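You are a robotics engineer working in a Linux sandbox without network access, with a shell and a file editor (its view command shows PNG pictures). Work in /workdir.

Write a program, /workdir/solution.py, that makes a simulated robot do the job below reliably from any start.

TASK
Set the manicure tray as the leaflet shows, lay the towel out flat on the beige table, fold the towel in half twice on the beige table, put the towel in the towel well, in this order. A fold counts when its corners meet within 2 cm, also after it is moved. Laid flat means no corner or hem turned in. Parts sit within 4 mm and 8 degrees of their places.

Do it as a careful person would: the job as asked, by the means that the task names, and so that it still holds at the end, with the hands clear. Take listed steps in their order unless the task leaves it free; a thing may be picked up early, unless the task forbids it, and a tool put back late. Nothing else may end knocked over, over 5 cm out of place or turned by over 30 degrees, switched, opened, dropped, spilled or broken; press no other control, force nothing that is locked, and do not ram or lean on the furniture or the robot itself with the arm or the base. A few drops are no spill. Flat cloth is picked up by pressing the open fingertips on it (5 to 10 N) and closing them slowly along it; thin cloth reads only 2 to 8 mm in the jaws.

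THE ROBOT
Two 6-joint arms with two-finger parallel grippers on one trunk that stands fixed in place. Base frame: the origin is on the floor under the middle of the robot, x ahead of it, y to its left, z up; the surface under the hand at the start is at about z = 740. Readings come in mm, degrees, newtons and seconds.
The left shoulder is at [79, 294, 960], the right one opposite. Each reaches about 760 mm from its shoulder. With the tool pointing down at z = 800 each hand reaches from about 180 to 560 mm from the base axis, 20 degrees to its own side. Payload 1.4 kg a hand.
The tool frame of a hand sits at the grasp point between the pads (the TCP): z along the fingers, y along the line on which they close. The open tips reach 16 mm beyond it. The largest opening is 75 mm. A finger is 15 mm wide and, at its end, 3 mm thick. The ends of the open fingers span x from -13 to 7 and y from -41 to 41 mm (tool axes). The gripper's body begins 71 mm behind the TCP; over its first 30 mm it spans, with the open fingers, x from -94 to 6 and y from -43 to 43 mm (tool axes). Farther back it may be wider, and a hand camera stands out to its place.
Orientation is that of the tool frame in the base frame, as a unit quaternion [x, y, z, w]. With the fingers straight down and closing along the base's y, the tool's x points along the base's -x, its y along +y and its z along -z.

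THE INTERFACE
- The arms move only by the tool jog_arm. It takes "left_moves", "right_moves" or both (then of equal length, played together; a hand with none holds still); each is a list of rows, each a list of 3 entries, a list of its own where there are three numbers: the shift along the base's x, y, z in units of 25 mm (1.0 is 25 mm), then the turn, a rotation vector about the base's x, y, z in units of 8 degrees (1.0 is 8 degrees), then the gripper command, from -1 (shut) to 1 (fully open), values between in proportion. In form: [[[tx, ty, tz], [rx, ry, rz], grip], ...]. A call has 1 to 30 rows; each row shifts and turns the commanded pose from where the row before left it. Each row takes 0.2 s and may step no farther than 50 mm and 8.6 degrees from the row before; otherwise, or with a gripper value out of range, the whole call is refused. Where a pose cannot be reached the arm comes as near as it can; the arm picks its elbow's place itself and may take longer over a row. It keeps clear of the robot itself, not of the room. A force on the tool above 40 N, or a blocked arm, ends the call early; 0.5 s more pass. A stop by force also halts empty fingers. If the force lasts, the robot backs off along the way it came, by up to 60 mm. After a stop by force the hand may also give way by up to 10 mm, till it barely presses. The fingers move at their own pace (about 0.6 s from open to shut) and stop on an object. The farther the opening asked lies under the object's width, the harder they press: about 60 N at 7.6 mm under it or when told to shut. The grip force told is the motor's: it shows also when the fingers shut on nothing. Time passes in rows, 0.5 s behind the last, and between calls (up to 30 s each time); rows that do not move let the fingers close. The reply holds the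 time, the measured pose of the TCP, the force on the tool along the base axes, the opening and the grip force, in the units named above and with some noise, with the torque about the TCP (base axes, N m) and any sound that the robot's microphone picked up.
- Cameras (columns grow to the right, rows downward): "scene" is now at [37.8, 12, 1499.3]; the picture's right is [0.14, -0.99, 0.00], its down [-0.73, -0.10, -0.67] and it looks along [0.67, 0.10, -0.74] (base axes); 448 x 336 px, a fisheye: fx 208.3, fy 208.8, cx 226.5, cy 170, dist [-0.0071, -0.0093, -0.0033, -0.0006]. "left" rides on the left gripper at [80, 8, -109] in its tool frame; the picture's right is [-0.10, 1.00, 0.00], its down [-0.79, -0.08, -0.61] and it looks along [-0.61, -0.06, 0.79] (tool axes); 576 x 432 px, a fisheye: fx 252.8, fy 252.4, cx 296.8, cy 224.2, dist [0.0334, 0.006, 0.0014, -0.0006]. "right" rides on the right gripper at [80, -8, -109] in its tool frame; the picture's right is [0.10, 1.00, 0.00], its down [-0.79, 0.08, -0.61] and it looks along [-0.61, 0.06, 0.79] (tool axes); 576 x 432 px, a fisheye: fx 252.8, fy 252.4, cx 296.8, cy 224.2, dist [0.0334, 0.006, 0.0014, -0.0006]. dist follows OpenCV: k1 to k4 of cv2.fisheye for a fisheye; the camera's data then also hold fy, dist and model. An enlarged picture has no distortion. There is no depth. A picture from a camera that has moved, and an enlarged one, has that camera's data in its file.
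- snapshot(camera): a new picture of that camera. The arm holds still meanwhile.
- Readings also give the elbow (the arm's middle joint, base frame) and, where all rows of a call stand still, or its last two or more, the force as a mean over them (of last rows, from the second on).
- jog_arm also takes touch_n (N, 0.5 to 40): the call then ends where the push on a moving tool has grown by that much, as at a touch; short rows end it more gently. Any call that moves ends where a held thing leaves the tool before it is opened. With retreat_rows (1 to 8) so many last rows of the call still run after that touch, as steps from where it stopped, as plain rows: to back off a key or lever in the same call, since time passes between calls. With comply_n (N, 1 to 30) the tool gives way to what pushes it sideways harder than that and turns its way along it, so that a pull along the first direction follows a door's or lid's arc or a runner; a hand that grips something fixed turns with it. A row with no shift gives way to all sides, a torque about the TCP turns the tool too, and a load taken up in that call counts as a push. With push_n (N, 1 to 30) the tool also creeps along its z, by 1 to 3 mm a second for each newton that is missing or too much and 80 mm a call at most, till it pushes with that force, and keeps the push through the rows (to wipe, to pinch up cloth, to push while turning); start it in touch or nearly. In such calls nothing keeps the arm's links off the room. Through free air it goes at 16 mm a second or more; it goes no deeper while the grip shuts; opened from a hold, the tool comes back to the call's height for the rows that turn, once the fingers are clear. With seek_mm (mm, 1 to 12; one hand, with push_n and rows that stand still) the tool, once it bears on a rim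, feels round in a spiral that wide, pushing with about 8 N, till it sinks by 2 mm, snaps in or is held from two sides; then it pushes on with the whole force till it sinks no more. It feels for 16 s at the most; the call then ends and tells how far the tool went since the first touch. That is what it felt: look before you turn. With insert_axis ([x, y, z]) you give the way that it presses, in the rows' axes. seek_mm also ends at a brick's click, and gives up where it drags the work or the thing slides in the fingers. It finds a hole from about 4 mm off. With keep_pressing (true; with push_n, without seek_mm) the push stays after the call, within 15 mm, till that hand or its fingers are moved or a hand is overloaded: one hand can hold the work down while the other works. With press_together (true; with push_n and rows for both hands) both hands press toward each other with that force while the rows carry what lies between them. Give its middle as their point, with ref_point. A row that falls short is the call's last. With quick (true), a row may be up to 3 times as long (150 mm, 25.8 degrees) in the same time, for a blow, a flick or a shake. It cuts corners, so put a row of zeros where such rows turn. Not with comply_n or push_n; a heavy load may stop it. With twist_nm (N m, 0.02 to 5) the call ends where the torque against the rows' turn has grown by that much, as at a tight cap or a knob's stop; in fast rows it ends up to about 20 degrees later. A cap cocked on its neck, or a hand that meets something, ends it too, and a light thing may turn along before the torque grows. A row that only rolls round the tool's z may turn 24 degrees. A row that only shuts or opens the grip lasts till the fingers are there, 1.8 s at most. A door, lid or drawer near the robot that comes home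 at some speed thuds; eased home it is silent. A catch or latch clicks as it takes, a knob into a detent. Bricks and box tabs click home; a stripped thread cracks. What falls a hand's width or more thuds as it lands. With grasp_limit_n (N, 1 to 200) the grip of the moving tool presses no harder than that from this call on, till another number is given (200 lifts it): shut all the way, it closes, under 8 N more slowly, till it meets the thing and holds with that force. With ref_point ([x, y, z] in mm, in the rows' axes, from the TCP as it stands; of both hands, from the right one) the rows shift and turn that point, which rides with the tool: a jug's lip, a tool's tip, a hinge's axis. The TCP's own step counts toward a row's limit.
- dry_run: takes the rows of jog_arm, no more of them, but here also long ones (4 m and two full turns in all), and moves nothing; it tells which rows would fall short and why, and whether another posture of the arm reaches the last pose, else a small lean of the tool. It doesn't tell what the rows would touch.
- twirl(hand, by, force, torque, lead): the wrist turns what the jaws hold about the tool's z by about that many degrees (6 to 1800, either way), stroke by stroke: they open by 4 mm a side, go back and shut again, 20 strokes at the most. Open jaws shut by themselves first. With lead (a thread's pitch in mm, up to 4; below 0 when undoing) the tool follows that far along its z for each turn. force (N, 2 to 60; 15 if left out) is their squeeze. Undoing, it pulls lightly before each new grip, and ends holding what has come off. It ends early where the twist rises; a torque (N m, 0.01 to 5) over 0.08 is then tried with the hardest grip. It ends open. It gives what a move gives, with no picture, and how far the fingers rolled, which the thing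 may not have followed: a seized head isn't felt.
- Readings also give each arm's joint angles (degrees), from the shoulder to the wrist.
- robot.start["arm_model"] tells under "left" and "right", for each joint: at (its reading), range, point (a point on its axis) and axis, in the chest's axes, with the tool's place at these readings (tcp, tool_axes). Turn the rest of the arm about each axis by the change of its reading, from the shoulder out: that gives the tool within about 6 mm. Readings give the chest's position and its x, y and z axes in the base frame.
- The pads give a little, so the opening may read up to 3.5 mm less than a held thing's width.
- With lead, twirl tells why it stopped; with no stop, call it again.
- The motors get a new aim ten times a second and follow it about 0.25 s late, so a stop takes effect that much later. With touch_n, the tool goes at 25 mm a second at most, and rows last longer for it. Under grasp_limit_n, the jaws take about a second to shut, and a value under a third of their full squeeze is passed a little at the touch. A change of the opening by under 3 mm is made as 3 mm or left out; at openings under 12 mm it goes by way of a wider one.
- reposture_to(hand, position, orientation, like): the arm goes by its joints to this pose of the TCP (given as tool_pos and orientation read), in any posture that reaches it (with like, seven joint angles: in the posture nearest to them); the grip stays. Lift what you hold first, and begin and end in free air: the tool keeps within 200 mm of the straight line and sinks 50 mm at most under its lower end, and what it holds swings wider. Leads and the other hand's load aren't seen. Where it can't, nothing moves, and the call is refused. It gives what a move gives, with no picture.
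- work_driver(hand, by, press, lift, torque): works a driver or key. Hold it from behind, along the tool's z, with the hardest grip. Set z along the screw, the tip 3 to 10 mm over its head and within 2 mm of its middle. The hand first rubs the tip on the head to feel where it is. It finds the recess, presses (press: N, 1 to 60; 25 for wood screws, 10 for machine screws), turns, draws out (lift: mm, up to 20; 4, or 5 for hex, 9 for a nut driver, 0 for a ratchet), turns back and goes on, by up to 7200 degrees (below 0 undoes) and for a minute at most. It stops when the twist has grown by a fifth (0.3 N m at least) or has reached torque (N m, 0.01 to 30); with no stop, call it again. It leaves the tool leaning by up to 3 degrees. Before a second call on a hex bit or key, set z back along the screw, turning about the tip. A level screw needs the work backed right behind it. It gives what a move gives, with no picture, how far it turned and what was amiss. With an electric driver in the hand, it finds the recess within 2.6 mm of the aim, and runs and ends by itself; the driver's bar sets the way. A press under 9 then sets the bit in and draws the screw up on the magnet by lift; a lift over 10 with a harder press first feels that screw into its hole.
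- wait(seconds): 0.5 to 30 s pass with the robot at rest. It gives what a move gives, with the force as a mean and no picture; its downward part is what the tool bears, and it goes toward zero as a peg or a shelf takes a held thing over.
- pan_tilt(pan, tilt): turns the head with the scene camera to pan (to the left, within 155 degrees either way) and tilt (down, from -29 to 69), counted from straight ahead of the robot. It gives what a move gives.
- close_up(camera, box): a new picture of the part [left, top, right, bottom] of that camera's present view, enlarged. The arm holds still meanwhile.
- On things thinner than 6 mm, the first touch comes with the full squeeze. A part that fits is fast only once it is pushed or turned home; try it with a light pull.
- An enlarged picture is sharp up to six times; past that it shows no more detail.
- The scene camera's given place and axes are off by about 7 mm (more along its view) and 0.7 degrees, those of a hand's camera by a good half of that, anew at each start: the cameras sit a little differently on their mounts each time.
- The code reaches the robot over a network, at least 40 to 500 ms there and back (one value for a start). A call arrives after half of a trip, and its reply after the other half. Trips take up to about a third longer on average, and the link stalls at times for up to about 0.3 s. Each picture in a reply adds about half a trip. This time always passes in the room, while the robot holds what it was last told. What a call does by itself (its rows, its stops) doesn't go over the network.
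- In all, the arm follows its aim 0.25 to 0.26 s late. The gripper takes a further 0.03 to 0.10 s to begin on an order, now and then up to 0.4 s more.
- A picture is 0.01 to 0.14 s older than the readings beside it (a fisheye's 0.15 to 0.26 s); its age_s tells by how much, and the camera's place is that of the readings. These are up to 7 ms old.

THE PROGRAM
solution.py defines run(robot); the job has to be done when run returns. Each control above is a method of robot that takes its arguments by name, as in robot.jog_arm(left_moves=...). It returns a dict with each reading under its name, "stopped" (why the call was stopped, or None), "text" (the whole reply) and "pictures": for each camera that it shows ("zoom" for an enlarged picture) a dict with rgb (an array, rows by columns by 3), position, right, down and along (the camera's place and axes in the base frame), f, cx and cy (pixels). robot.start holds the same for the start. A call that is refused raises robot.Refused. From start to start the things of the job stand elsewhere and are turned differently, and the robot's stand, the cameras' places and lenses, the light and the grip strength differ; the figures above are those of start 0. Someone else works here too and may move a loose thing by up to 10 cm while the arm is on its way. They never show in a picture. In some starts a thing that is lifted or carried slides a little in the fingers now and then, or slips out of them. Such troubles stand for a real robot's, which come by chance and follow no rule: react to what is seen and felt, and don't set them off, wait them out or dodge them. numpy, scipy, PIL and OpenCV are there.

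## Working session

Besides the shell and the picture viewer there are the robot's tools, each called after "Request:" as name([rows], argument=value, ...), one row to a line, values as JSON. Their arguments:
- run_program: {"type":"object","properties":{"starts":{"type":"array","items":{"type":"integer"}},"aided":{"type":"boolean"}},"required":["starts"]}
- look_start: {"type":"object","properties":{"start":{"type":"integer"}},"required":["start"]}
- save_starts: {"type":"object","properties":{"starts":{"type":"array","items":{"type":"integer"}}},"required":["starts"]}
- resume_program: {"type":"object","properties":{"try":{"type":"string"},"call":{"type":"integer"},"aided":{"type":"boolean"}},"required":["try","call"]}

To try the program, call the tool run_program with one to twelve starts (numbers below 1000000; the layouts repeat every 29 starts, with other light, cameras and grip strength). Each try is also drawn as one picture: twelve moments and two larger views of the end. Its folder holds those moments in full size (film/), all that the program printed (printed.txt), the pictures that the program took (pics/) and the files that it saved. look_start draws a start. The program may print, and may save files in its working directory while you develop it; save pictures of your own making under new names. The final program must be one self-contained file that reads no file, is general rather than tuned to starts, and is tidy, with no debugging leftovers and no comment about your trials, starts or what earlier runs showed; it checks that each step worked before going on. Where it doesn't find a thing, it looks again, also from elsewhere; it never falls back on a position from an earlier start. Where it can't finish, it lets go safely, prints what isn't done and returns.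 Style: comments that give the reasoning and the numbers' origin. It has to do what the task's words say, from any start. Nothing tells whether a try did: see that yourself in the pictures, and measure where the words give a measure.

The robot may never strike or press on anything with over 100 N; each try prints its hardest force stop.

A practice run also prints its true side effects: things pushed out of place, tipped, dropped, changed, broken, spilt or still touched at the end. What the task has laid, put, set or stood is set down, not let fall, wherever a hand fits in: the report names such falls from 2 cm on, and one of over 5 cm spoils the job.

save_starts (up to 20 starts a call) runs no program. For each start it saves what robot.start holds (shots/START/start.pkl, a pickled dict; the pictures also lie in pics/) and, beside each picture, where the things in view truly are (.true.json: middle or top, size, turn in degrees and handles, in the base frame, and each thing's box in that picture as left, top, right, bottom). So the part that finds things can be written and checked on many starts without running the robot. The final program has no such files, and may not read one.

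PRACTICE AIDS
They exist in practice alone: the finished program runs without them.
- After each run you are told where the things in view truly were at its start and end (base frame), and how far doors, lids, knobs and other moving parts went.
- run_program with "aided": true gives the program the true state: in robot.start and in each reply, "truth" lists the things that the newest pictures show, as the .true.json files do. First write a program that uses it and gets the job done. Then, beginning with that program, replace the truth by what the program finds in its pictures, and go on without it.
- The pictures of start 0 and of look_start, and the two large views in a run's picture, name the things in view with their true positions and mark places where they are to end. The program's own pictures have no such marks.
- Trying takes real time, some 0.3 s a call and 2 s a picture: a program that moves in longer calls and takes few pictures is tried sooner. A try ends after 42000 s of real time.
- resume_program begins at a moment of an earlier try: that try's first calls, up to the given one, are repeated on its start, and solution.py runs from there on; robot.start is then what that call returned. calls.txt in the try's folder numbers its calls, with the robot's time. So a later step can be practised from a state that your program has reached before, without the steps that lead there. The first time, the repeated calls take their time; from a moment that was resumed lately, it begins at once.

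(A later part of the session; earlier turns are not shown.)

```bash
cd /workdir && cat src/h_part.py src/i_find.py
```

```text
# Paints, read off close-ups against white in the table's light: log(red / green),
# log(blue / green), and the least and the greatest log brightness.
PAINTS = {
    "magenta": (1.1, 0.55, -1.2, 0.4), "pink": (0.25, 0.11, -0.7, 1.0), "white": (0.0, 0.0, -0.5, 1.2),
    "blue": (-0.9, 0.6, -1.6, 0.1), "sky": (-0.32, 0.11, -0.7, 0.9), "teal": (-0.85, 0.03, -2.0, 0.3),
    "purple": (0.2, 0.55, -1.2, 0.5), "black": (0.0, 0.1, -3.0, -1.2), "yellow": (0.13, -0.95, -0.5, 0.8),
    "red": (1.27, -0.22, -1.2, 0.2), "orange": (0.85, -1.0, -1.9, 0.2), "slate": (-0.12, 0.17, -1.1, 0.1),
    "teal lip": (-0.7, 0.03, -1.8, 0.6), "orange lip": (0.8, -0.9, -1.6, 0.6)}
TABLE_TINT = np.array([0.05, 0.0, -0.15])


def likeness(colours, paints, shade=0.0):
    """How well log colours match paints, from 0 to 1. Gloss and blur change the depth of a hue, but not its kind.

    In the shade of a hand a paint may be so much darker, and what is nearly black shows no hue."""
    chroma, hue, light = colours[..., ::2] - colours[..., 1:2], paints[..., :2], colours.mean(-1)
    size = np.linalg.norm(hue, axis=-1)
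    depth = np.clip((chroma * hue).sum(-1) / (size ** 2 + 1e-6), 0.65, 1.45)
    off = np.sum((chroma - depth[..., None] * hue) ** 2, -1) / (0.055 + 0.12 * size) ** 2
    beyond = np.maximum(np.maximum(paints[..., 2] - shade - light, light - paints[..., 3]), 0) / 0.2
    return np.exp(-0.5 * (off * (np.clip(light + 2.1, 0, 1) if shade else 1) + beyond ** 2))


class Shape:
    """A thing's form in its own axes: the origin under its foot, z up along it.

    Bands are (height, half width, paint below) from the foot up; over a cup's lip they go down again. The
    section is round, or with depth a rectangle that is so many times as deep as wide. grips are heights
    at which the pads may hold it. A glossy side mirrors the table for so many mm from its outline."""

    def __init__(self, bands, key=None, grips=(), depth=None, gloss=0.5):
        z, r = np.array([band[:2] for band in bands], float).T
        self.height, self.key, self.grips, self.depth, self.gloss = z.max(), key, grips, depth, gloss
        self.half = r.max() * np.array([1.0, depth or 1.0])
        hollow = z[-1] < self.height
        self.profile = (z[:-2], r[:-2]) if hollow else (z, r)
        turn = np.radians(np.arange(0, 360, 9))
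        section = np.c_[np.cos(turn), np.sin(turn)] if depth is None else np.array([[1, -1], [1, 1], [-1, 1], [-1, -1]]) * [1, depth]
        rings = np.array([np.c_[b * section, np.full(len(section), a)] for a, b in zip(np.r_[0, z, z[-1] - 300 * hollow], np.r_[0, r, 0])])
        onward = np.roll(rings, -1, 1)
        normals = np.cross(onward[1:] - rings[:-1], rings[1:] - onward[:-1])
        normals /= np.linalg.norm(normals, axis=-1, keepdims=True)
        names = [band[2] for band in bands] + [bands[0 if hollow else -1][2]]
        samples = []
        for k in range(1, len(rings) - 1):
            for i in range(len(section)):
                # An edge runs round the ring, and another one up from it; the face on its left comes first.
                edges = [(rings[k, i], onward[k, i], (k, i), (k - 1, i)), (rings[k, i], rings[k + 1, i], (k, i - 1), (k, i))]
                for a, b, left, right in edges[:2 - (k == len(rings) - 2)]:
                    length = np.linalg.norm(b - a)
                    count = int(length / (3.5 + self.half[0] / 20)) + 1
                    # The edges of a lip have the same hue on both sides.
                    apart = not (hollow and k >= len(z) - 2)
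                    samples += [np.r_[a + (b - a) * (j + 0.5) / count, (b - a) / length, normals[left], normals[right],
                                      PAINTS[names[left[0]]], apart, PAINTS[names[right[0]]], apart, length / count] for j in range(count)]
        self.points, self.along, *self.normals, left, right, self.weights = np.split(np.array(samples), [3, 6, 9, 12, 17, 22], 1)
        self.paints = left, right

    def edges(self, eye):
        """The outline and the borders between paints as seen from eye: points, their way along, the way out of
        the paint across the line of sight, that paint with whether another hue lies beyond, and weights."""
        sight = eye - self.points
        left, right = ((normal * sight).sum(1) > 0 for normal in self.normals)
        shown = (left != right) | left & (self.paints[0] != self.paints[1]).any(1)
        points, along, left = self.points[shown], self.along[shown], left[shown, None]
        sight = sight[shown] / np.linalg.norm(sight[shown], axis=1, keepdims=True)
        out = np.cross(along, sight) * np.where(left, 1, -1)
        size = np.linalg.norm(out, axis=1)
        # One part of the thing may hide another.
        way = points[:, None] + sight[:, None] * np.arange(1.5, 45, 3)[:, None]
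        wide = np.hypot(way[..., 0], way[..., 1]) if self.depth is None else np.abs(way[..., :2] / [1, self.depth]).max(-1)
        free = (wide > np.interp(way[..., 2], *self.profile, 0, 0) - 0.5).all(1) & (size > 0.2)
        columns = points, along, out / (size[:, None] + 1e-9), np.where(left, *(p[shown] for p in self.paints)), self.weights[shown, 0] * size
        return [column[free] for column in columns]


# Measured in close-ups. A key is the paint that a part is looked for by, and the height of that paint's middle.
SHAPES = {
    "cleanser": Shape([(0, 13.9, "sky"), (1, 15.1, "sky"), (21, 15.4, "sky"), (51.6, 15.4, "blue"), (59, 15, "sky"), (62, 13.1, "sky"),
                       (65.5, 10.1, "sky"), (82.8, 10.1, "teal"), (84, 8.8, "teal")], ("blue", 36), (38, 48)),
    "lotion": Shape([(0, 16.7, "pink"), (1.4, 18.1, "pink"), (21.5, 18.4, "pink"), (66.8, 18.4, "magenta"), (73.4, 18, "pink"),
                     (76.4, 16.1, "pink"), (80.9, 10.1, "pink"), (97.5, 10.1, "white"), (99, 9, "white")], ("magenta", 44), (45, 60)),
    "file": Shape([(0, 8, "black"), (75, 8, "black"), (110, 8, "magenta")], ("magenta", 92), (60, 75, 92), 0.25),
    "block": Shape([(0, 12.5, "purple"), (85, 12.5, "purple")], ("purple", 42), (42, 56, 70), 1.0),
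    "jar": Shape([(0, 18.7, "white"), (1.5, 20.3, "white"), (31.7, 20.6, "white"), (31.7, 21, "yellow"), (42.8, 21, "yellow"),
                  (44, 20.1, "yellow")], ("yellow", 41), (36,)),
    "cup": Shape([(0, 21.6, "teal"), (0.4, 22.6, "teal"), (41, 24.4, "teal"), (42, 22.9, "teal lip"), (40.9, 21.5, "teal lip")],
                 ("teal", 32), (34,), gloss=4.0),
    "pusher": Shape([(0, 5, "red"), (2, 6.1, "red"), (68.4, 6.1, "red"), (78.6, 3.1, "red"), (78.6, 2.5, "red"), (100, 2.7, "white"),
                     (106.5, 4.2, "white"), (112, 2.5, "white")], ("red", 45), (45, 57)),
    "pot": Shape([(0, 13, "orange"), (0.5, 13.6, "orange"), (35.1, 15.5, "orange"), (36, 14.5, "orange lip"), (35, 13, "orange lip")],
                 ("orange", 22), (30,), gloss=4.0)}


class Sight:
    """A view in colours that don't depend on the light. Its camera may be off by doubt mm.

    fingers, (a view, a mask in it), tells where the gripper is in the way."""

    def __init__(self, view, table, room, doubt, fingers=None, shade=0.0):
        self.view, self.table, self.room, self.doubt, self.fingers, self.shade = view, table, room, doubt, fingers, shade
        self.image = cv2.GaussianBlur(log_colour(view.rgb), (0, 0), 0.7) - (table - TABLE_TINT).astype(np.float32)
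        self.maps = {}

    def shows(self, points):
        """Which points are in the picture, and neither down in a hole nor behind the gripper."""
        shown = self.view.inside(self.view.project(points), 3) & (points[..., 2] > self.room.floor(points, 0.0) - 9)
        return shown & (sample(self.fingers[1], self.fingers[0].project(points)) < 0.1) if self.fingers else shown

    def match(self, paint, points):
        """How much each of these points looks like the paint."""
        if paint not in self.maps:
            self.maps[paint] = cv2.GaussianBlur(likeness(self.image, np.float32(paint), self.shade), (0, 0), 1.0)
        return sample(self.maps[paint], self.view.project(points))

    def measure(self, thing, shift, reach):
        """Looks across each edge of the thing, reach mm either way, for a sharp step with its paint inside.

        Gives the edges, their ways out, by how many mm the step lies farther out, how clear it is, and weights."""
        points, along, out, paints, weights = thing.edges(self.view.p - shift)
        shown = self.shows(points + shift)
        if shown.sum() < 6:
            return np.zeros((0, 3)), np.zeros((0, 3)), np.zeros(0), np.zeros(0), np.zeros(0)
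        points, along, out, paints, weights = (column[shown] for column in (points, along, out, paints, weights))
        pixel = np.linalg.norm(points.mean(0) - self.view.p) / self.view.f[0]
        step = max(0.7 * pixel, reach / 14, 0.2)
        deep, count = 4 + int(thing.shape.gloss / step), int(reach / step) + 1
        s = step * np.arange(-count - deep, count + 5)
        across = (points + shift)[:, None] + s[:, None] * out[:, None]
        colours = np.mean([sample(self.image, self.view.project(across + mm * along[:, None])) for mm in (-1, 0, 1)], 0)
        like, light = likeness(colours, paints[:, None, :4], self.shade), np.exp(colours)
        k = deep + np.arange(2 * count + 1)
        # A shadow or a gleam fades over many pixels; an edge is what changes faster than that.
        fine, slow = (np.linalg.norm(light[:, k + n] - light[:, k - n], axis=2) / n for n in (1, 4))
        sharp = np.maximum(fine - slow, 0) / (light.mean((1, 2))[:, None] + 0.1)
        inside = np.max([like[:, k - n] for n in range(2, deep + 1)], 0)
        outside = likeness(colours[:, k + 3], paints[:, None, :4]) * paints[:, 4:]
        clear = (0.15 + 0.85 * inside) * (1 - 0.8 * outside)
        off, _ = best_peaks(s[k], np.sqrt(sharp) * ndimage.uniform_filter1d(clear, 3) * np.exp(-0.5 * (s[k] / reach) ** 2))
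        clear = (clear * sharp / (sharp + 0.05))[np.arange(len(off)), np.round(off / step).astype(int) + count]
        return points, out, off, clear * self.shows(points + shift + off[:, None] * out), weights / (1 + pixel ** 2)


def spread(axes, mm, degrees):
    """Information matrix of a pose that may be off by so much along and about these axes."""
    axes = np.kron(np.eye(2), axes)
    return axes @ np.diag(np.r_[np.ones(3) * mm, np.ones(3) * np.radians(degrees)] ** -2) @ axes.T


class Thing:
    """A shape at a place. Its quality is the share of its edges that pictures bear out."""

    def __init__(self, shape, p, R, quality=0.0):
        self.shape, self.p, self.R, self.quality = shape, np.array(p, float), R, quality

    @property
    def middle(self):
        return self.at(self.shape.height / 2)

    @property
    def tilt(self):
        return math.degrees(math.acos(np.clip(self.R[2, 2], -1, 1)))

    def at(self, height):
        return self.p + height * self.R[:, 2]

    def corners(self):
        a, b = self.shape.half
        return np.transpose(combinations([-a, a], [-b, b], [0, self.shape.height])) @ self.R.T + self.p

    def solid(self):
        # Thin things are thickened, or they could slip between the points that stand for a finger.
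        return Solid(self.middle, self.R, np.r_[np.maximum(self.shape.half, 6), self.shape.height / 2], self.shape.depth is None)

    def edges(self, eye):
        points, along, out, paints, weights = self.shape.edges((eye - self.p) @ self.R)
        return points @ self.R.T + self.p, along @ self.R.T, out @ self.R.T, paints, weights

    def scan(self, sights, shifts, mm):
        """For each shift of the thing, how well its paints lie mm inside its edges and not mm outside."""
        score, total = np.zeros(len(shifts)), np.full(len(shifts), 1e-6)
        for sight in sights:
            points, _, out, paints, weights = (column[::3] for column in self.edges(sight.view.p - shifts.mean(0)))
            for paint in set(map(tuple, paints)):
                same = (paints == paint).all(1)
                moved = points[same] + shifts[:, None]
                weight = sight.shows(moved) * weights[same]
                score += (weight * (sight.match(paint, moved - mm * out[same]) - sight.match(paint, moved + mm * out[same]))).sum(1)
                total += weight.sum(1)
        return score / np.maximum(total, 0.4 * total.max())

    def fitted(self, sights, prior, reaches=(8, 5, 3, 2, 1.5)):
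        """The thing moved on to its edges in these sights; each camera may shift across its view meanwhile."""
        thing, count = Thing(self.shape, self.p, self.R), len(sights)
        info, moved = np.diag(np.r_[np.zeros(6), np.repeat([sight.doubt ** -2 for sight in sights], 2)]), np.zeros(6 + 2 * count)
        info[:6, :6] = prior
        for reach in reaches:
            rows = []
            for k, sight in enumerate(sights):
                across = sight.view.R[:, :2]
                points, out, *found = sight.measure(thing, across @ moved[6 + 2 * k:8 + 2 * k], reach)
                rows.append((np.c_[out, np.cross(points - thing.middle, out), np.kron(np.eye(count)[k], out @ across)], *found))
            J, off, clear, weights = map(np.concatenate, zip(*rows))
            if len(J) < 6:
                return Thing(self.shape, self.p, self.R)
            # Neighbouring edges err together: 15 mm of edge count as one measure, good to 0.4 mm.
            d, _, left = robust_step(J, off, clear * weights / 15 / 0.4 ** 2, info, moved, max(0.7, reach / 2))
            moved += d
            R = rot(d[3:6]) @ thing.R
            thing = Thing(self.shape, thing.middle + d[:3] - R[:, 2] * self.shape.height / 2, R,
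                          (clear * weights * np.exp(-left ** 2)).sum() / weights.sum())
        return thing


BOARD = Shape([(0, 150, "slate"), (8, 150, "slate")], depth=70 / 150)
HOLDERS = {"file holder": (113, 40), "pusher holder": (-35, -40)}       # on the board, from its middle
LEAFLET = Shape([(0, 210, "white"), (297, 210, "white")], depth=0.004)
SEEN = 0.3                                      # true fits have a quality of 0.4 to 0.8, false ones up to 0.25


def shifts(xs, ys):
    return np.transpose(combinations(xs, ys, [0.0]))


def finger_mask(view, pose, opening, holding):
    """Where the gripper hides things from its own camera. What it holds is hidden by the fingers' fronts alone."""
    mask = np.zeros(view.rgb.shape[:2], np.float32)
    x, y, z, _, side = HAND_SHAPE.T
    points = np.c_[x - 1, y + side * (opening + 2), z - 1]
    rail = np.transpose(combinations([-90, 7], np.arange(-60, 61, 20), [-100, -69]))
    for piece in [points[(side == s) & ((x > 5) | (not holding))] for s in (-0.5, 0.5)] + [rail]:
        cv2.fillConvexPoly(mask, cv2.convexHull(view.project(piece @ pose[1].T + pose[0]).round().astype(np.int32)), 1.0)
    return mask if holding else cv2.dilate(mask, np.ones((9, 9)))


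class Finder:
    """Finds the parts and what stands round them, and keeps the room's picture of them."""

    def __init__(self, rig):
        self.rig, self.room = rig, rig.room
        self.parts, self.board = {}, None

    def note(self, name, part):
        """Enters a part as standing or lying there; None while it is in a hand."""
        self.parts[name] = part
        self.room.solids.pop(name, None)
        if part:
            self.room.solids[name] = part.solid()

    def head_sight(self, points):
        return Sight(self.rig.close_view(points), self.rig.table_colour(), self.room, 2.5)

    def head_sights(self, low, high):
        """Enlarged pictures of a part of the table, in tiles of at most 300 mm."""
        xs, ys = (np.linspace(a, b, math.ceil((b - a) / 300) + 1) for a, b in zip(low, high))
        return [self.head_sight(np.transpose(combinations(xs[i:i + 2], ys[j:j + 2], [TABLE_Z, TABLE_Z + 70])))
                for i in range(len(xs) - 1) for j in range(len(ys) - 1)]

    def hand_sight(self, arm, doubt=0.01):
        view = arm.look()
        fingers = finger_mask(view, arm.pose(), arm.opening, len(arm.load) > 0)
        bare = shifts(np.arange(self.rig.front + 10, 900, 6), np.arange(-700, self.rig.side, 6)) + TABLE_Z * UP
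        px = view.project(bare[self.room.floor(bare, 15.0) == TABLE_Z])
        px = px[view.inside(px) & (np.linalg.norm(px - view.c, axis=1) < 290) & (sample(fingers, px) == 0)]
        px = np.unique(px.astype(int) // 6, axis=0) * 6
        return Sight(view, commonest(view.rgb[px[:, 1], px[:, 0]]), self.room, doubt, (view, fingers), 1.5 * (len(arm.load) > 0))

    def closer(self, arm, sight, thing):
        return Sight(arm.look_closely(sight.view, thing.corners()), sight.table, self.room, sight.doubt, sight.fingers, sight.shade)

    @staticmethod
    def best_of(guesses, sights, grid, mm, prior, count, reaches=(10, 6, 4, 3, 2, 1.5)):
        """Slides each guess over a grid, and fits the few that come out best."""
        scores = [guess.scan(sights, grid, mm) for guess in guesses]
        best = np.argsort([-score.max() for score in scores])[:count]
        return max((Thing(guesses[k].shape, guesses[k].p + grid[scores[k].argmax()], guesses[k].R).fitted(sights, prior, reaches)
                    for k in best), key=lambda thing: thing.quality)

    def find_board(self):
        """Finds the board with its two holders, anywhere before the right arm."""
        sight = self.head_sight(np.transpose(combinations([self.rig.front, 720], [-560, -80], [TABLE_Z])))
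        guesses = [Thing(BOARD, [self.rig.front + 200, -300, TABLE_Z], rz(turn)) for turn in range(-40, 41, 4)]
        board = self.best_of(guesses, [sight], shifts(np.arange(-120, 151, 10), np.arange(-200, 181, 10)), 6.0,
                             spread(np.eye(3), (30, 30, 0.1), (0.1, 0.1, 6)), 3)
        if board.quality < 0.15:
            raise Trouble("the board is not in view")
        self.board, self.room.solids["board"] = board, Solid(board.middle, board.R, np.r_[BOARD.half, 4])
        for name, xy in HOLDERS.items():
            self.room.solids[name] = Solid(board.p + board.R @ at(xy, 14), board.R, [15, 15, 14])

    def find_leaflet(self):
        """Finds the leaflet, which stands behind the board and leans back by 27 degrees."""
        guesses = [Thing(LEAFLET, self.board.p + [245, 115, 0], rz(turn) @ ry(27) @ rz(90)) for turn in range(-28, 29, 4)]
        sight, prior = self.head_sight(np.vstack([guess.corners() for guess in guesses])), spread(np.eye(3), (30, 30, 1), (2, 2, 6))
        leaflet = self.best_of(guesses, [sight], shifts(np.arange(-30, 41, 5), np.arange(-70, 71, 5)), 6.0, prior, 3, (10, 6, 4))
        # Its printed frame looks much like its edges, so fits are begun on either side.
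        leaflet = max((Thing(LEAFLET, leaflet.p + shift, leaflet.R).fitted([sight], prior, (8, 6, 4, 4))
                       for shift in shifts(np.arange(-20, 41, 10), (-10, 0, 10))), key=lambda thing: thing.quality)
        self.room.solids["leaflet"] = leaflet.solid()
        return leaflet

    def rested(self, part, sights):
        """Fits a part again; one that is nearly upright or level is just so, as it rests on something flat."""
        shape, R, middle = part.shape, part.R, part.middle
        tilt = next((angle for angle in (0, 90) if abs(part.tilt - angle) < 7), None)
        if tilt is None:
            return part.fitted(sights, spread(np.eye(3), (6, 6, 3), 5))
        R = rot(unit(np.cross(UP, R[:, 2])) * math.radians(tilt - part.tilt)) @ R
        if tilt == 0:
            # In a holder or a hole the foot is 18 mm under the rim.
            floor = self.room.floor(part.p, 0.0)
            middle[2] = floor - HOLE_DEPTH * (floor > part.p[2] + 9) + shape.height / 2
        else:
            R = R @ rz(wrap(direction(R[2]), 90))
            middle[2] = self.room.floor(np.array([part.p, part.at(shape.height)]), 0.0).mean() + shape.half[1]
        return Thing(shape, middle - R[:, 2] * shape.height / 2, R).fitted(sights, spread(np.eye(3), (6, 6, 1.5), (1, 1, 10)))

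    def search(self, name, sights, low, high):
        """Looks for a part, standing or lying, wherever the sights agree on a patch of its key paint."""
        shape, found = SHAPES[name], []
        spins = [0] if shape.depth is None else range(0, 90 if shape.depth == 1 else 180, 15)
        grid = np.dstack(np.meshgrid(np.arange(low[0], high[0], 4.0), np.arange(low[1], high[1], 4.0), [0.0]))
        floor = self.room.floor(grid, 0.0)
        floor[floor > TABLE_Z + TRAY_TOP] -= HOLE_DEPTH
        for turns, foot in (([rz(spin) for spin in spins], 0), ([rz(yaw) @ ry(90) @ rz(90) for yaw in range(0, 360, 15)], shape.half[1])):
            points = grid + (floor + foot + shape.key[1] * turns[0][2, 2])[..., None] * UP
            shown = np.array([sight.shows(points) for sight in sights])
            votes = (shown * [sight.match(PAINTS[shape.key[0]], points) for sight in sights]).sum(0) / (shown.sum(0) + 0.5)
            # A large patch of the paint is the towel or the clothes.
            votes = cv2.GaussianBlur(votes, (0, 0), 1.2) - 1.2 * cv2.blur(votes, (23, 23))
            peaks = (votes == ndimage.maximum_filter(votes, 9)) & (votes > max(0.05, 0.4 * votes.max()))
            for point in points[peaks][np.argsort(-votes[peaks])[:3]]:
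                near = [sight for sight in sights if sight.shows(point)]
                guesses = [Thing(shape, point - R[:, 2] * shape.key[1], R) for R in turns]
                best = self.best_of(guesses, near, shifts(*[np.arange(-16, 17, 4)] * 2), 2.5, spread(np.eye(3), (10, 10, 4), 15), 3)
                found.append(self.rested(best, near))
                if found[-1].quality > 0.55:
                    return found[-1]
        return max(found, key=lambda part: part.quality, default=None)

    def look_down_on(self, arm, target):
        """A sight of the target from 330 mm, in the half of the picture that the fingers leave free."""
        turn, pitch = combinations(range(-60, 61, 20), range(-10, 41, 10))
        R = tool_R(arm.heading(target) + turn, pitch)
        joints = arm.inverse(at(target, TABLE_Z + 20) - R @ (330 * unit([-0.31, 0, 0.95]) + arm.mount[0]), R)
        cost = 0.2 * np.abs(turn) + np.abs(pitch) + 999 * (arm.margin(joints) < 6) + 999 * (self.room.gaps(arm, joints, 75.0) < 30)
        if cost.min() > 999:
            raise NoWay("no place to look from")
        self.room.travel(arm, joints[cost.argmin()], 75.0, 45.0)
        arm.jaws(75)
        return self.hand_sight(arm, 2.0)

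    def survey(self, names):
        """Makes sure where these parts are. Those that are not where they were are looked for, from the head
        and from a hand: first round the board, then all over the table. Returns those that are not found."""
        rig, middle = self.rig, self.board.middle[:2]
        for wide, low, high, targets in (
                (False, (rig.front - 10, middle[1] - 380), middle + (350, 130), middle + [(-80, -120), (140, -60), (120, -230)]),
                (True, (rig.front - 10, -760), (790, rig.side), [(330, -540), (520, -330), (310, -200), rig.tray[:2]])):
            rig.rest_both()
            rig.overview()
            known = [name for name in names if self.parts.get(name)]
            sights = self.head_sights(low, high)
            names = [name for name in names if name not in known or self.parts[name].fitted(
                sights + [self.head_sight(self.parts[name].corners())] * (not any(s.shows(self.parts[name].middle) for s in sights)),
                spread(np.eye(3), 1.0, 1.0), (4, 2)).quality < SEEN]
            if not names:
                break
            # Till they are found, they may be anywhere, and as tall as the tallest.
            self.room.solids["unknown"] = upright_box(at(low, TABLE_Z), at(high, TABLE_Z + 125))
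            for target in targets:
                with contextlib.suppress(Trouble):
                    sights.append(self.look_down_on(rig.arms["right"], target))
            del self.room.solids["unknown"]
            for name in names:
                part = self.search(name, sights, low, high)
                self.note(name, part if part and part.quality > SEEN else None)
            names = [name for name in names if not self.parts[name]]
            if not names:
                break
        return names
```

```bash
cd /workdir && cat exp24.py; cat tools/devcloth.py; grep -n "FRICTION_LAG\|\.lead\|\.lag" src/*.py | grep -v e_arm; cat lg.sh
```

```text
def run(robot):
    robot=Counted(robot); rig=load_cal(robot); tell_stops(rig); S=Setting(rig); record(robot,S); t0=robot.t; rest=rig.rest_both
    def capped():
        if robot.t-t0>900: raise SystemError
        rest()
    rig.rest_both=capped
    try: print('left',S.set_all())
    except SystemError: print('CAP')
    rig.rest_both=rest; report(robot,S)
def show(robot,rig,tag,zoom=True):
    rig.overview(); t=robot.truth['towel']; c=np.array(t['own_corners'])
    if zoom:
        m=np.array(t['centre'],float); rig.close_view(m+np.array([[-200,-200,0],[200,200,0],[-200,200,0],[200,-200,0]]))
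    print(tag,'call',robot.n,'t',robot.t,c.astype(int).tolist(),'open',t['lies_open'],'top',t['top_z'],'sides',np.linalg.norm(c-np.roll(c,-1,0),axis=1).astype(int))
    return np.array([mine(rig,robot,p) for p in c])
def mine(rig,robot,p):
    t=robot.truth['manicure tray']; return rz(rig.tray[2]-t['yaw'])@(np.array(p,float)-[t['centre'][0],t['centre'][1],0])+[rig.tray[0],rig.tray[1],0]
def P(*a): return np.array(a,float)
def pinch(a,xy,R,opening=38,force=5,z=757):
    g=np.r_[xy[:2],z+40]; g0=opening/37.5-1
    a.through([(g+[0,0,50],R),(g,R)],grip=g0); a.settle(g,R,mm=2,tries=2)
    a.through([(np.r_[g[:2],z],R)],step=8,still=1)
    base=a.q+a.lag; d=a.pressing([0,0,-force])
    a._send([base+d*.5,base+d,base+d]+[base+d]*10,[g0]*3+list(np.linspace(g0,-1,8))+[-1,-1]); print('pinch',a.pose()[0],a.force,a.opening)
def load_cal(robot):
    rig=Rig(robot)
    for l,r,fix,head,tray in CALS:
        if np.linalg.norm(np.r_[l,r]-np.r_[robot.start['left_tool_pos'],robot.start['right_tool_pos']])<3:
            for a,f in zip(rig.arms.values(),fix): a.set_fix(np.array(f))
            rig.head_fix=tuple(np.array(h) for h in head); robot.pan_tilt(pan=0,tilt=60)
            rig.rest_both()
            rig.overview(); rig.set_tray(np.array(tray)); rig.find_table(); return rig
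    rig.calibrate(); checkpoint(robot,'cal',rig)
    pickle.dump((robot.start['left_tool_pos'],robot.start['right_tool_pos'],[a.fix for a in rig.arms.values()],rig.head_fix,rig.tray),open('cal.pkl','wb'))
    return rig
_n=[0]
def seen(robot,T,tag,o=None):
    o=o or T.look(); t=robot.truth['towel']; c=np.array([mine(T.rig,robot,p) for p in t['own_corners']])
    print(tag,'call',robot.n,'t',int(robot.t),c.astype(int).tolist(),'open',t['lies_open'],'top',t['top_z'],'sides',np.linalg.norm(c-np.roll(c,-1,0),axis=1).astype(int),'area',int(o.area/100),'rect',o.rectangle()[2].round())
    D=spatial.distance.pdist(c[:,:2])
    if 'fold' in tag or 'well' in tag: n=o.rectangle()[1]; print('   GAPS',D.round(),((c-c[c[:,2].argmin()])[:,:2]@np.c_[n,left_of(n)]).round().astype(int).tolist(),c[:,2].astype(int))
    im=T.plan.rgb.copy(); px=lambda p: tuple(T.plan.to_px(p).round().astype(int).tolist())
    for t in o.tips(): cv2.line(im,px(t.xy-4*t.inward),px(t.xy-16*t.inward),(0,255,0) if t.crisp else (255,255,0),2)
    for k,p in enumerate(c): cv2.circle(im,px(p),3+3*k,(255,0,0),1)
    im=np.ascontiguousarray(im.transpose(1,0,2)[::-1,::-1]); im=cv2.resize(im,None,fx=.7,fy=.7,interpolation=cv2.INTER_AREA); cv2.putText(im,tag,(3,14),0,.5,(255,255,255),1)
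    _n[0]+=1; cv2.imwrite('t%02d.png'%_n[0],im[...,::-1]); pickle.dump((T.plan.rgb,T.plan.low,o.points,c),open('t%02d.pkl'%_n[0],'wb'))
    return o,c
def corners(robot,rig): return np.array([mine(rig,robot,p) for p in robot.truth['towel']['own_corners']])
def rescue(T,e):
    print(' TROUBLE',e)
    for a in (T.left,T.right):
        p,R=a.pose()
        if p[2]<1150:
            a.jaws(40)
            try: a.through([(p+40*UP,R)])
            except Trouble: pass
def true_solids(rig,robot):
    for n,t in robot.truth.items():
        if n in ('manicure tray','towel','beige table','towel well') or 'centre' not in t: continue
        c=mine(rig,robot,t['centre']); s=np.array(t['size'])/2
        if t.get('tilt',0)>5: s[:]=s.max()
        rig.room.solids[n]=Solid(c,rz(t['yaw']),s)
    R,p=tray_pose(rig.tray)
    for n,h in dict(lotion=99,cleanser=84,block=85,file=110,cup=42,jar=44,pot=36,pusher=112).items():
        x,y,r,_=HOLES[n]; rig.room.solids['set '+n]=Solid(p+R@[x,y,6+h/2],R,[r+2,r+2,h/2],True)
def film(rig,tag):
    v=rig.overview(); im=cv2.resize(v.rgb[90:336,60:300],None,fx=1.5,fy=1.5,interpolation=cv2.INTER_CUBIC); cv2.putText(im,tag,(3,14),0,.5,(255,255,255),1)
    _n[0]+=1; cv2.imwrite('t%02d.png'%_n[0],im[...,::-1])
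def fences(a,b): m=at((a[:2]+b[:2])/2,0); return (m,unit(at(a[:2]-b[:2],0))),(m,unit(at(b[:2]-a[:2],0)))
def handpic(a,tag,size=60):
    v=a.look(); p,R=a.pose(); z=a.look_closely(v,p+R[:,2]*14+np.array([[size,0,0],[-size,0,0],[0,size,0],[0,-size,0]]),0)
    im=cv2.resize(z.rgb,(380,380),interpolation=cv2.INTER_AREA); cv2.putText(im,tag,(3,14),0,.5,(255,255,255),1)
    _n[0]+=1; cv2.imwrite('t%02d.png'%_n[0],im[...,::-1])

def spy(robot,T,pics=True):
    look=T.look; H=T.hands; pinch=H.pinch; k=[0]
    def look2(*a):
        o=look(*a); seen(robot,T,str(getattr(T,'last',None)),o); k[0]+=1; checkpoint(robot,'%d'%robot.n,T.rig); return o
    def pinch2(a,p,*args):
        w=pinch(a,p,*args); print(' pinch',a.hand,p.xy,'L',p.layers,'op',p.opening,'cost %.0f yaw %.0f tilt %.0f'%(p.cost,direction(p.R[:,1])-90,math.degrees(math.acos(min(1,-p.R[2,2])))),'->',w)
        if pics and p.layers: handpic(a,'%s L%d %.1f'%(a.hand,p.layers,w))
        return w
    T.look=look2; H.pinch=pinch2
def blockers(rig,arm,q,op=50,lim=45):
    C,r=arm_shapes(arm,[q],op); c=C[0,0]; out={n:(round((s.distance(c)-r).min()),int((s.distance(c)-r).argmin())) for n,s in list(rig.room.solids.items())+[('body%d'%k,b) for k,b in enumerate(rig.room.body)] if (s.distance(c)-r).min()<lim}
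    g=gaps_between((C,r),rig.room.other_arm(arm))[0]
    if g<lim: out['arm']=round(g)
    return out
def tell_stops(rig):
    global drive
    d=drive
    def drive(plans,**k):
        try: d(plans,**k)
        except Trouble as e:
            print('  STOP',str(e)[:150],[(a.hand,a.joints().round().tolist(),blockers(rig,a,a.joints(),a.opening)) for a in rig.arms.values()]); raise
def watch(robot,T):
    H=T.hands; let_go=H.let_go; carry=H.carry; last={}
    def carry2(ways,*a,**k):
        carry(ways,*a,**k)
        inward=a[1] if len(a)>1 else None
        for arm,w in ways.items():
            R=arm.pose()[1]; W=H.held[arm].turned(inward[arm]) if inward else R
            last[arm]='%s miss %s slant %.0f yaw %.0f'%(arm.hand[0],(H.holding(arm)-w[-1]).round().astype(int).tolist(),math.degrees(math.acos(min(1,R[2]@W[2]))),wrap(direction(R[:,1])-direction(W[:,1])))
    def let2(ways,*a,**k):
        if getattr(T,'last','') in ('first_fold','second_fold','put_in_well','lay_toward'):
            T.rig.overview(); print('  let',[last.get(x) for x in ways],[H.holding(x)[:2].round().astype(int).tolist() for x in ways],corners(robot,T.rig).round().astype(int).tolist())
        let_go(ways,*a,**k)
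    H.carry=carry2; H.let_go=let2
def capped(T,N):
    look=T.look; n=[0]
    def f(*a):
        o=look(*a); n[0]+=1
        if n[0]>=N and not a: raise SystemError('cap')
        return o
    T.look=f
def slide(T,xy,vec,force,top=7,opening=40):
    a=T.left; R=tool_R(wrap(direction(vec),180),0); p=at(xy,TABLE_Z+TIP+top)
    T.rig.room.travel(a,a.inverse(p+45*UP,R),opening); a.through([(p+12*UP,R)],step=12); a.settle(p+12*UP,R,mm=1.5,tries=2)
    way=a.commands(a.solve(line([a.pose(),(p,R)],4.0))); push=a.pressing([0,0,-force])
    drive({a:(way+[way[-1]+push*k for k in (.5,1,1)],[a.grip]*(len(way)+3))}); p0=a.pose()[0]; f0=a.force; aim=np.zeros(2); log=[]
    for _ in range(4):
        miss=vec-(a.pose()[0]-p0)[:2]
        if np.linalg.norm(miss)<1.5: break
        way=a.commands(a.solve(line([(p+at(aim,0),R),(p+at(aim+miss,0),R)],3.0)),a.inverse(p+at(aim,0),R)); aim=aim+miss
        drive({a:([q+push for q in way+way[-1:]*2],[a.grip]*(len(way)+2))}); log.append((a.pose()[0]-p0).round(1).tolist())
    here=a.pose()[0]; a.through([(here+10*UP,R),(here+45*UP,R)],step=5)
    print(' slide',xy,vec,force,'z %.1f'%(p0[2]-TABLE_Z-TIP),f0,log)
NAMES=dict(cleanser='cleanser bottle',lotion='hand lotion bottle',file='salon file',block='shine block',jar='cuticle cream jar',cup='soaking cup',pusher='cuticle pusher',pot='dappen pot')
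def pack(s): return dict(view=s.view.__dict__,table=s.table,doubt=s.doubt,fingers=s.fingers and (s.fingers[0].__dict__,s.fingers[1].astype(np.uint8)))
def pose_of(t): return t and (t.p,t.R,t.quality)
def record(robot,S,keep=True):
    F=S.finder; rig=S.rig; n=[0]; cur={}
    def dump(tag,**d):
        n[0]+=1
        if keep: pickle.dump(dict(d,solids={k:v.__dict__ for k,v in rig.room.solids.items()},tray=rig.tray,front=rig.front,side=rig.side,truth=dict(robot.truth)),open('r%03d_%s.pkl'%(n[0],tag),'wb'))
    def wrap_(o,name,f):
        g=getattr(o,name); setattr(o,name,lambda *a,**k: f(g,*a,**k))
    def vs(name,p):
        t=robot.truth[NAMES[name]]; return '%s tilt %.0f/%d q %.2f'%((p.middle-mine(rig,robot,t['centre'])).round().astype(int).tolist(),p.tilt,t['tilt'],p.quality) if p else None
    def search(g,name,sights,low,high):
        p=g(name,sights,low,high)
        if cur.get('sights') is not sights: cur['sights']=sights; dump('survey',sights=[pack(s) for s in sights],low=low,high=high)
        t=robot.truth[NAMES[name]]
        if n[0]>1 or not p or p.quality<.4 or abs(p.tilt-t['tilt'])>5 or np.linalg.norm(p.middle-mine(rig,robot,t['centre']))>9: print(' found',name,vs(name,p))
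        return p
    wrap_(F,'search',search)
    def closer(g,*a): cur['close']=g(*a); return cur['close']
    wrap_(F,'closer',closer)
    def look_again(g,arm,name):
        before=F.parts[name]; p=None
        try: p=g(arm,name); return p
        finally:
            dump('pick_'+name,sight=pack(cur['close']),guess=pose_of(before),found=pose_of(p),tool=arm.pose())
            print('  look',p and '%s tilt %.0f q %.2f'%(p.middle-before.middle,p.tilt,p.quality))
    wrap_(S,'look_again',look_again)
    def pick(g,name,m):
        cur['name']=name; z=m.part.R.T@m.pose[1]
        print(name,'t %d call %d'%(robot.t,robot.n),m.arm.hand,'cost %.0f lean %.0f width %.0f/%.0f'%(m.cost,math.degrees(math.atan2(-z[2,0],-z[2,2])),m.width,m.opening),'STOP%d'%m.goal.tilt if np.linalg.norm(m.goal.p-S.hole(name).p)>1 else ''); return g(name,m)
    wrap_(S,'pick',pick)
    for a in rig.arms.values():
        def jaws(g,o,*x,**k):
            w=g(o,*x,**k)
            if o==0 and 'name' in cur and k.get('grasp_limit_n',0)<30: print('  grip',w)
            return w
        wrap_(a,'jaws',jaws)
    def see_held(g,arm):
        before=S.held; s=g(arm); h=S.held; dump('held_'+cur['name'],sight=pack(cur['close']),guess=pose_of(before),found=pose_of(h),tool=arm.pose(),opening=arm.opening,filled=S.filled()); turn=np.degrees(rotvec(h.R@before.R.T))
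        if h is before or np.linalg.norm(h.p-before.p)>2.5 or np.linalg.norm(turn)>3: print('  held op %.1f'%arm.opening,'foot',h.p-before.p,'turn',turn,'SAME' if h is before else '')
        return s
    wrap_(S,'see_held',see_held)
    def see_tray(g,sight,name):
        fit=fit_tray(sight.view,rig.tray,S.filled()+[name],near=True); R,p=sight.view.R@fit.R,sight.view.p+sight.view.R@fit.t; d=S.hole(name,(R,p)).p-S.hole(name).p
        if fit.count<100 or fit.share<.55 or np.linalg.norm(d)>3: print('  tray n %d share %.2f'%(fit.count,fit.share),d)
        return g(sight,name)
    wrap_(S,'see_tray',see_tray)
    def lower(g,arm,p,R):
        ok=g(arm,p,R); print('  lower',ok,arm.pose()[0]-p,arm.force.round()); return ok
    wrap_(S,'lower',lower)
    def survey(g,names):
        done=S.filled(); r=g(names)
        if done and (len(done)==8 or S.filled()!=done): sights=[F.head_sight(rig.tray_corners())]; print('  head',{n[:3]:round(float(S.hole(n).fitted(sights,spread(np.eye(3),1.,1.),(4,2)).quality),2) for n in done})
        return r
    wrap_(F,'survey',survey)
def report(robot,S):
    S.rig.rest_both(); S.rig.overview(); S.rig.close_view(S.rig.tray_corners(),12); out=[]
    for n in ORDER:
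        t=robot.truth[NAMES[n]]; d=mine(S.rig,robot,t['centre'])-S.hole(n).middle
        if np.linalg.norm(d)>3.5 or t['tilt']>5: out.append((n,d.round().tolist(),t['tilt']))
    print('PARTS t %d'%robot.t,'OK' if not out else out)
#!/bin/bash
# lg.sh [grep -v pattern] [starts]: short logs of the latest batch
cd /workdir; n=$(ls runs | tail -1 | cut -c1-3); date; X=${1:-'^ pinch'}; shift; for d in $(if [ $# = 0 ]; then ls -d runs/${n}_*; else for s in $@; do echo runs/${n}_start$s; done; fi); do echo "== $d"; grep -v '^DBG' $d/log.txt | sed -E 's/ \[\[.*\]\] open/ open/; s/ sides \[[^]]*\]//; s/, /,/g; s/ call [0-9]+//' | grep -Ev "$X" | cut -c1-${W:-200}; grep -A30 Traceback $d/printed.txt | tail -4; done
```

```bash
cd /workdir && cat /tmp/ed.py; grep -c "no longer" runs/047_*/log.txt; grep -h -B3 "no longer" runs/047_start*/log.txt | head -30; cat tools/dumps.py
```

```text
def sub(f,a,b,n=1):
    s=open(f).read(); assert a in s,(f,a[:60]); open(f,'w').write(s.replace(a,b) if n==0 else s.replace(a,b,n))
def cut(f,a,b,new):
    s=open(f).read(); i=s.index(a); j=s.index(b,i) if b else len(s); open(f,'w').write(s[:i]+new+s[j:])
runs/047_start0/log.txt:0
runs/047_start1/log.txt:0
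runs/047_start10/log.txt:7
runs/047_start13/log.txt:0
runs/047_start16/log.txt:0
runs/047_start19/log.txt:1
runs/047_start20/log.txt:7
runs/047_start23/log.txt:0
runs/047_start25/log.txt:0
runs/047_start27/log.txt:0
runs/047_start3/log.txt:0
runs/047_start7/log.txt:0
  head {'lot': 0.41, 'blo': 0.03}
block t 751 call 718 right cost 48 lean -30 width 25/43 STOP0
  look None
Tray: the block is no longer there
DBG resync right (np.float64(11.135447062403944), 1.9803647191837905)
block t 765 call 741 right cost 69 lean -30 width 25/43 STOP0
  look None
Tray: the block is no longer there
DBG resync right (np.float64(11.143148078289276), 2.1332876629383337)
block t 783 call 764 right cost 59 lean -30 width 25/43 STOP0
  look None
Tray: the block is no longer there
DBG resync right (np.float64(9.471935889586508), 1.7433416497379801)
block t 802 call 787 right cost 80 lean -30 width 25/43 STOP0
  look None
Tray: the block is no longer there
DBG resync right (np.float64(9.674154244006035), 1.8679083686405955)
block t 820 call 810 right cost 101 lean -30 width 25/43 STOP0
  look None
Tray: the block is no longer there
DBG resync right (np.float64(9.461052720576788), 1.9817235116124532)
block t 838 call 833 right cost 61 lean -30 width 25/43 STOP0
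  look None
Tray: the block is no longer there
DBG resync right (np.float64(9.92763868296448), 2.112519746186276)
block t 856 call 856 right cost 99 lean -30 width 25/43 STOP0
  look None
Tray: the block is no longer there
--
 found file [4, 1, 0] tilt 2/5 q 0.54
exec(open('/workdir/tools/common.py').read())
def mksight(d,room):
    f=d['fingers']; return Sight(asview(d['view']),d['table'],room,d['doubt'],f and (asview(f[0]),f[1].astype(np.float32)))
def mkroom(d):
    room=Room({})
    for k,v in d['solids'].items():
        s=object.__new__(Solid); s.__dict__.update(v); room.solids[k]=s
    return room
def loadd(f):
    d=pickle.load(open(f,'rb')); d['room']=mkroom(d); d['file']=f; parts=os.path.basename(f)[:-4].split('_'); d['kind']=parts[1]; d['name']=parts[2] if len(parts)>2 else None
    if 'sight' in d: d['S']=mksight(d['sight'],d['room'])
    if d['kind']=='held':
        v=d['S'].fingers[0]; d['S'].fingers=v,finger_mask(v,d['tool'],d['opening'],True); d['S'].shade=1.5
    if 'sights' in d: d['SS']=[mksight(s,d['room']) for s in d['sights']]
    return d
def thing(d,key):
    if not d[key]: return None
    p,R,q=d[key]
    if d['kind']=='held': P,T=d['tool']; p,R=P+T@p,T@R
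    return Thing(SHAPES[d['name']],p,R,q)
def minep(d,p):
    t=d['truth']['manicure tray']; return rz(d['tray'][2]-t['yaw'])@(np.array(p,float)-[t['centre'][0],t['centre'][1],0])+[d['tray'][0],d['tray'][1],0]
def label(im,s): cv2.putText(im,s,(3,14),0,.45,(0,0,0),3); cv2.putText(im,s,(3,14),0,.45,(255,255,255),1); return im
def short(f): return f.split('start')[1].replace('/r',' ')[:-4]
def tile(d,things,size=380,text=''):
    v=d['S'].view; im=v.rgb.copy()
    for t,c in things:
        if t: overlay(im,v,t,c)
    return label(cv2.resize(im,(size,size),interpolation=cv2.INTER_AREA),short(d['file'])+' '+text)
if sys.argv[0].endswith("dumps.py"):
    ims=[]
    for f in sys.argv[2:]:
        d=loadd(f); t=thing(d,'found'); ims.append(tile(d,[(t or thing(d,'guess'),(0,255,0))],int(os.environ.get('SZ',380)),'q%.2f'%t.quality if t else ''))
    save('m',montage(ims,int(sys.argv[1])))
```

```bash
cd /workdir && ls runs/047_start20/r0* | head -40 | xargs -n1 basename | tr '\n' ' '; head -30 runs/047_start20/log.txt | cut -c1-150; SZ=300 python tools/dumps.py 4 $(ls runs/047_start20/r00[2-9]_{pick,held}*.pkl 2>/dev/null| sort | head -6) $(ls runs/047_start20/r*_pick_lotion.pkl | tail -1) $(ls runs/047_start10/r*_pick_block.pkl | tail -1)
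```

```text
r001_survey.pkl r002_pick_lotion.pkl r003_pick_lotion.pkl r004_pick_lotion.pkl r005_held_lotion.pkl r006_held_lotion.pkl r007_survey.pkl r008_survey.pkl r009_pick_lotion.pkl r010_survey.pkl r011_survey.pkl r012_pick_lotion.pkl r013_pick_lotion.pkl r014_pick_lotion.pkl r015_pick_lotion.pkl r016_pick_lotion.pkl r017_pick_lotion.pkl r018_pick_lotion.pkl r019_pick_cleanser.pkl r020_survey.pkl r021_pick_cleanser.pkl r022_survey.pkl r023_pick_cleanser.pkl r024_held_cleanser.pkl r025_held_cleanser.pkl r026_held_cleanser.pkl r027_held_cleanser.pkl r028_pick_cleanser.pkl r029_held_cleanser.pkl r030_held_cleanser.pkl r031_pick_file.pkl r032_held_file.pkl r033_held_file.pkl r034_held_file.pkl r035_pick_block.pkl r036_held_block.pkl r037_held_block.pkl r038_held_block.pkl r039_survey.pkl r040_pick_block.pkl DBG calib 24 [4.  1.6 1.1 0.5 0.4 0.5 0.8 0.7 0.1 0.9 1.2 1.8 0.9 0.5 0.2 0.3 0.8 0.5 0.6 0.9 0.3 0.4 0.8 0.4] [392.8 -84.3 -90.4] [399.5 -64.9 -89.8]
 found lotion [1, -1, 0] tilt 0/0 q 0.37
lotion t 131 call 132 right cost 10 lean 30 width 37/55 
  look [2.2 0.6 1. ] tilt 0 q 0.36
  look [-0.5  0.9 -0.3] tilt 0 q 0.31
  look [-0.4  0.2  0.1] tilt 0 q 0.33
  grip 34.2
  held op 33.8 foot [0. 0. 0.] turn [-0. -0. -0.] SAME
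  held op 33.8 foot [0. 0. 0.] turn [-0. -0. -0.] SAME
  lower True [-11.4  -4.2 -20.7] [-3. -1.  3.]
  lower True [-3.3 -0.1 -2.5] [ 0.  1. -2.]
 found lotion [54, -206, -24] tilt 90/90 q 0.08
 found lotion [6, 2, -8] tilt 90/90 q 0.45
  head {'lot': 0.09}
lotion t 245 call 244 left cost 58 lean 52 width 37/55 
  look [-6.6 -3.8  1.4] tilt 91 q 0.38
  grip 34.4
Tray: the lotion is stuck
DBG resync left (np.float64(9.63573853233329), 2.0112855719160967)
 found lotion [89, -196, -23] tilt 90/90 q 0.07
 found lotion [5, 2, -8] tilt 90/90 q 0.43
lotion t 326 call 328 left cost 76 lean -45 width 37/55 
  look None
Tray: the lotion is no longer there
DBG resync left (np.float64(9.804575885352255), 2.4482398370419234)
lotion t 346 call 354 left cost 82 lean -45 width 37/55 
  look None
Tray: the lotion is no longer there
DBG resync left (np.float64(10.409819983600222), 2.3195635777546935)
lotion t 364 call 378 left cost 88 lean -45 width 37/55 
```

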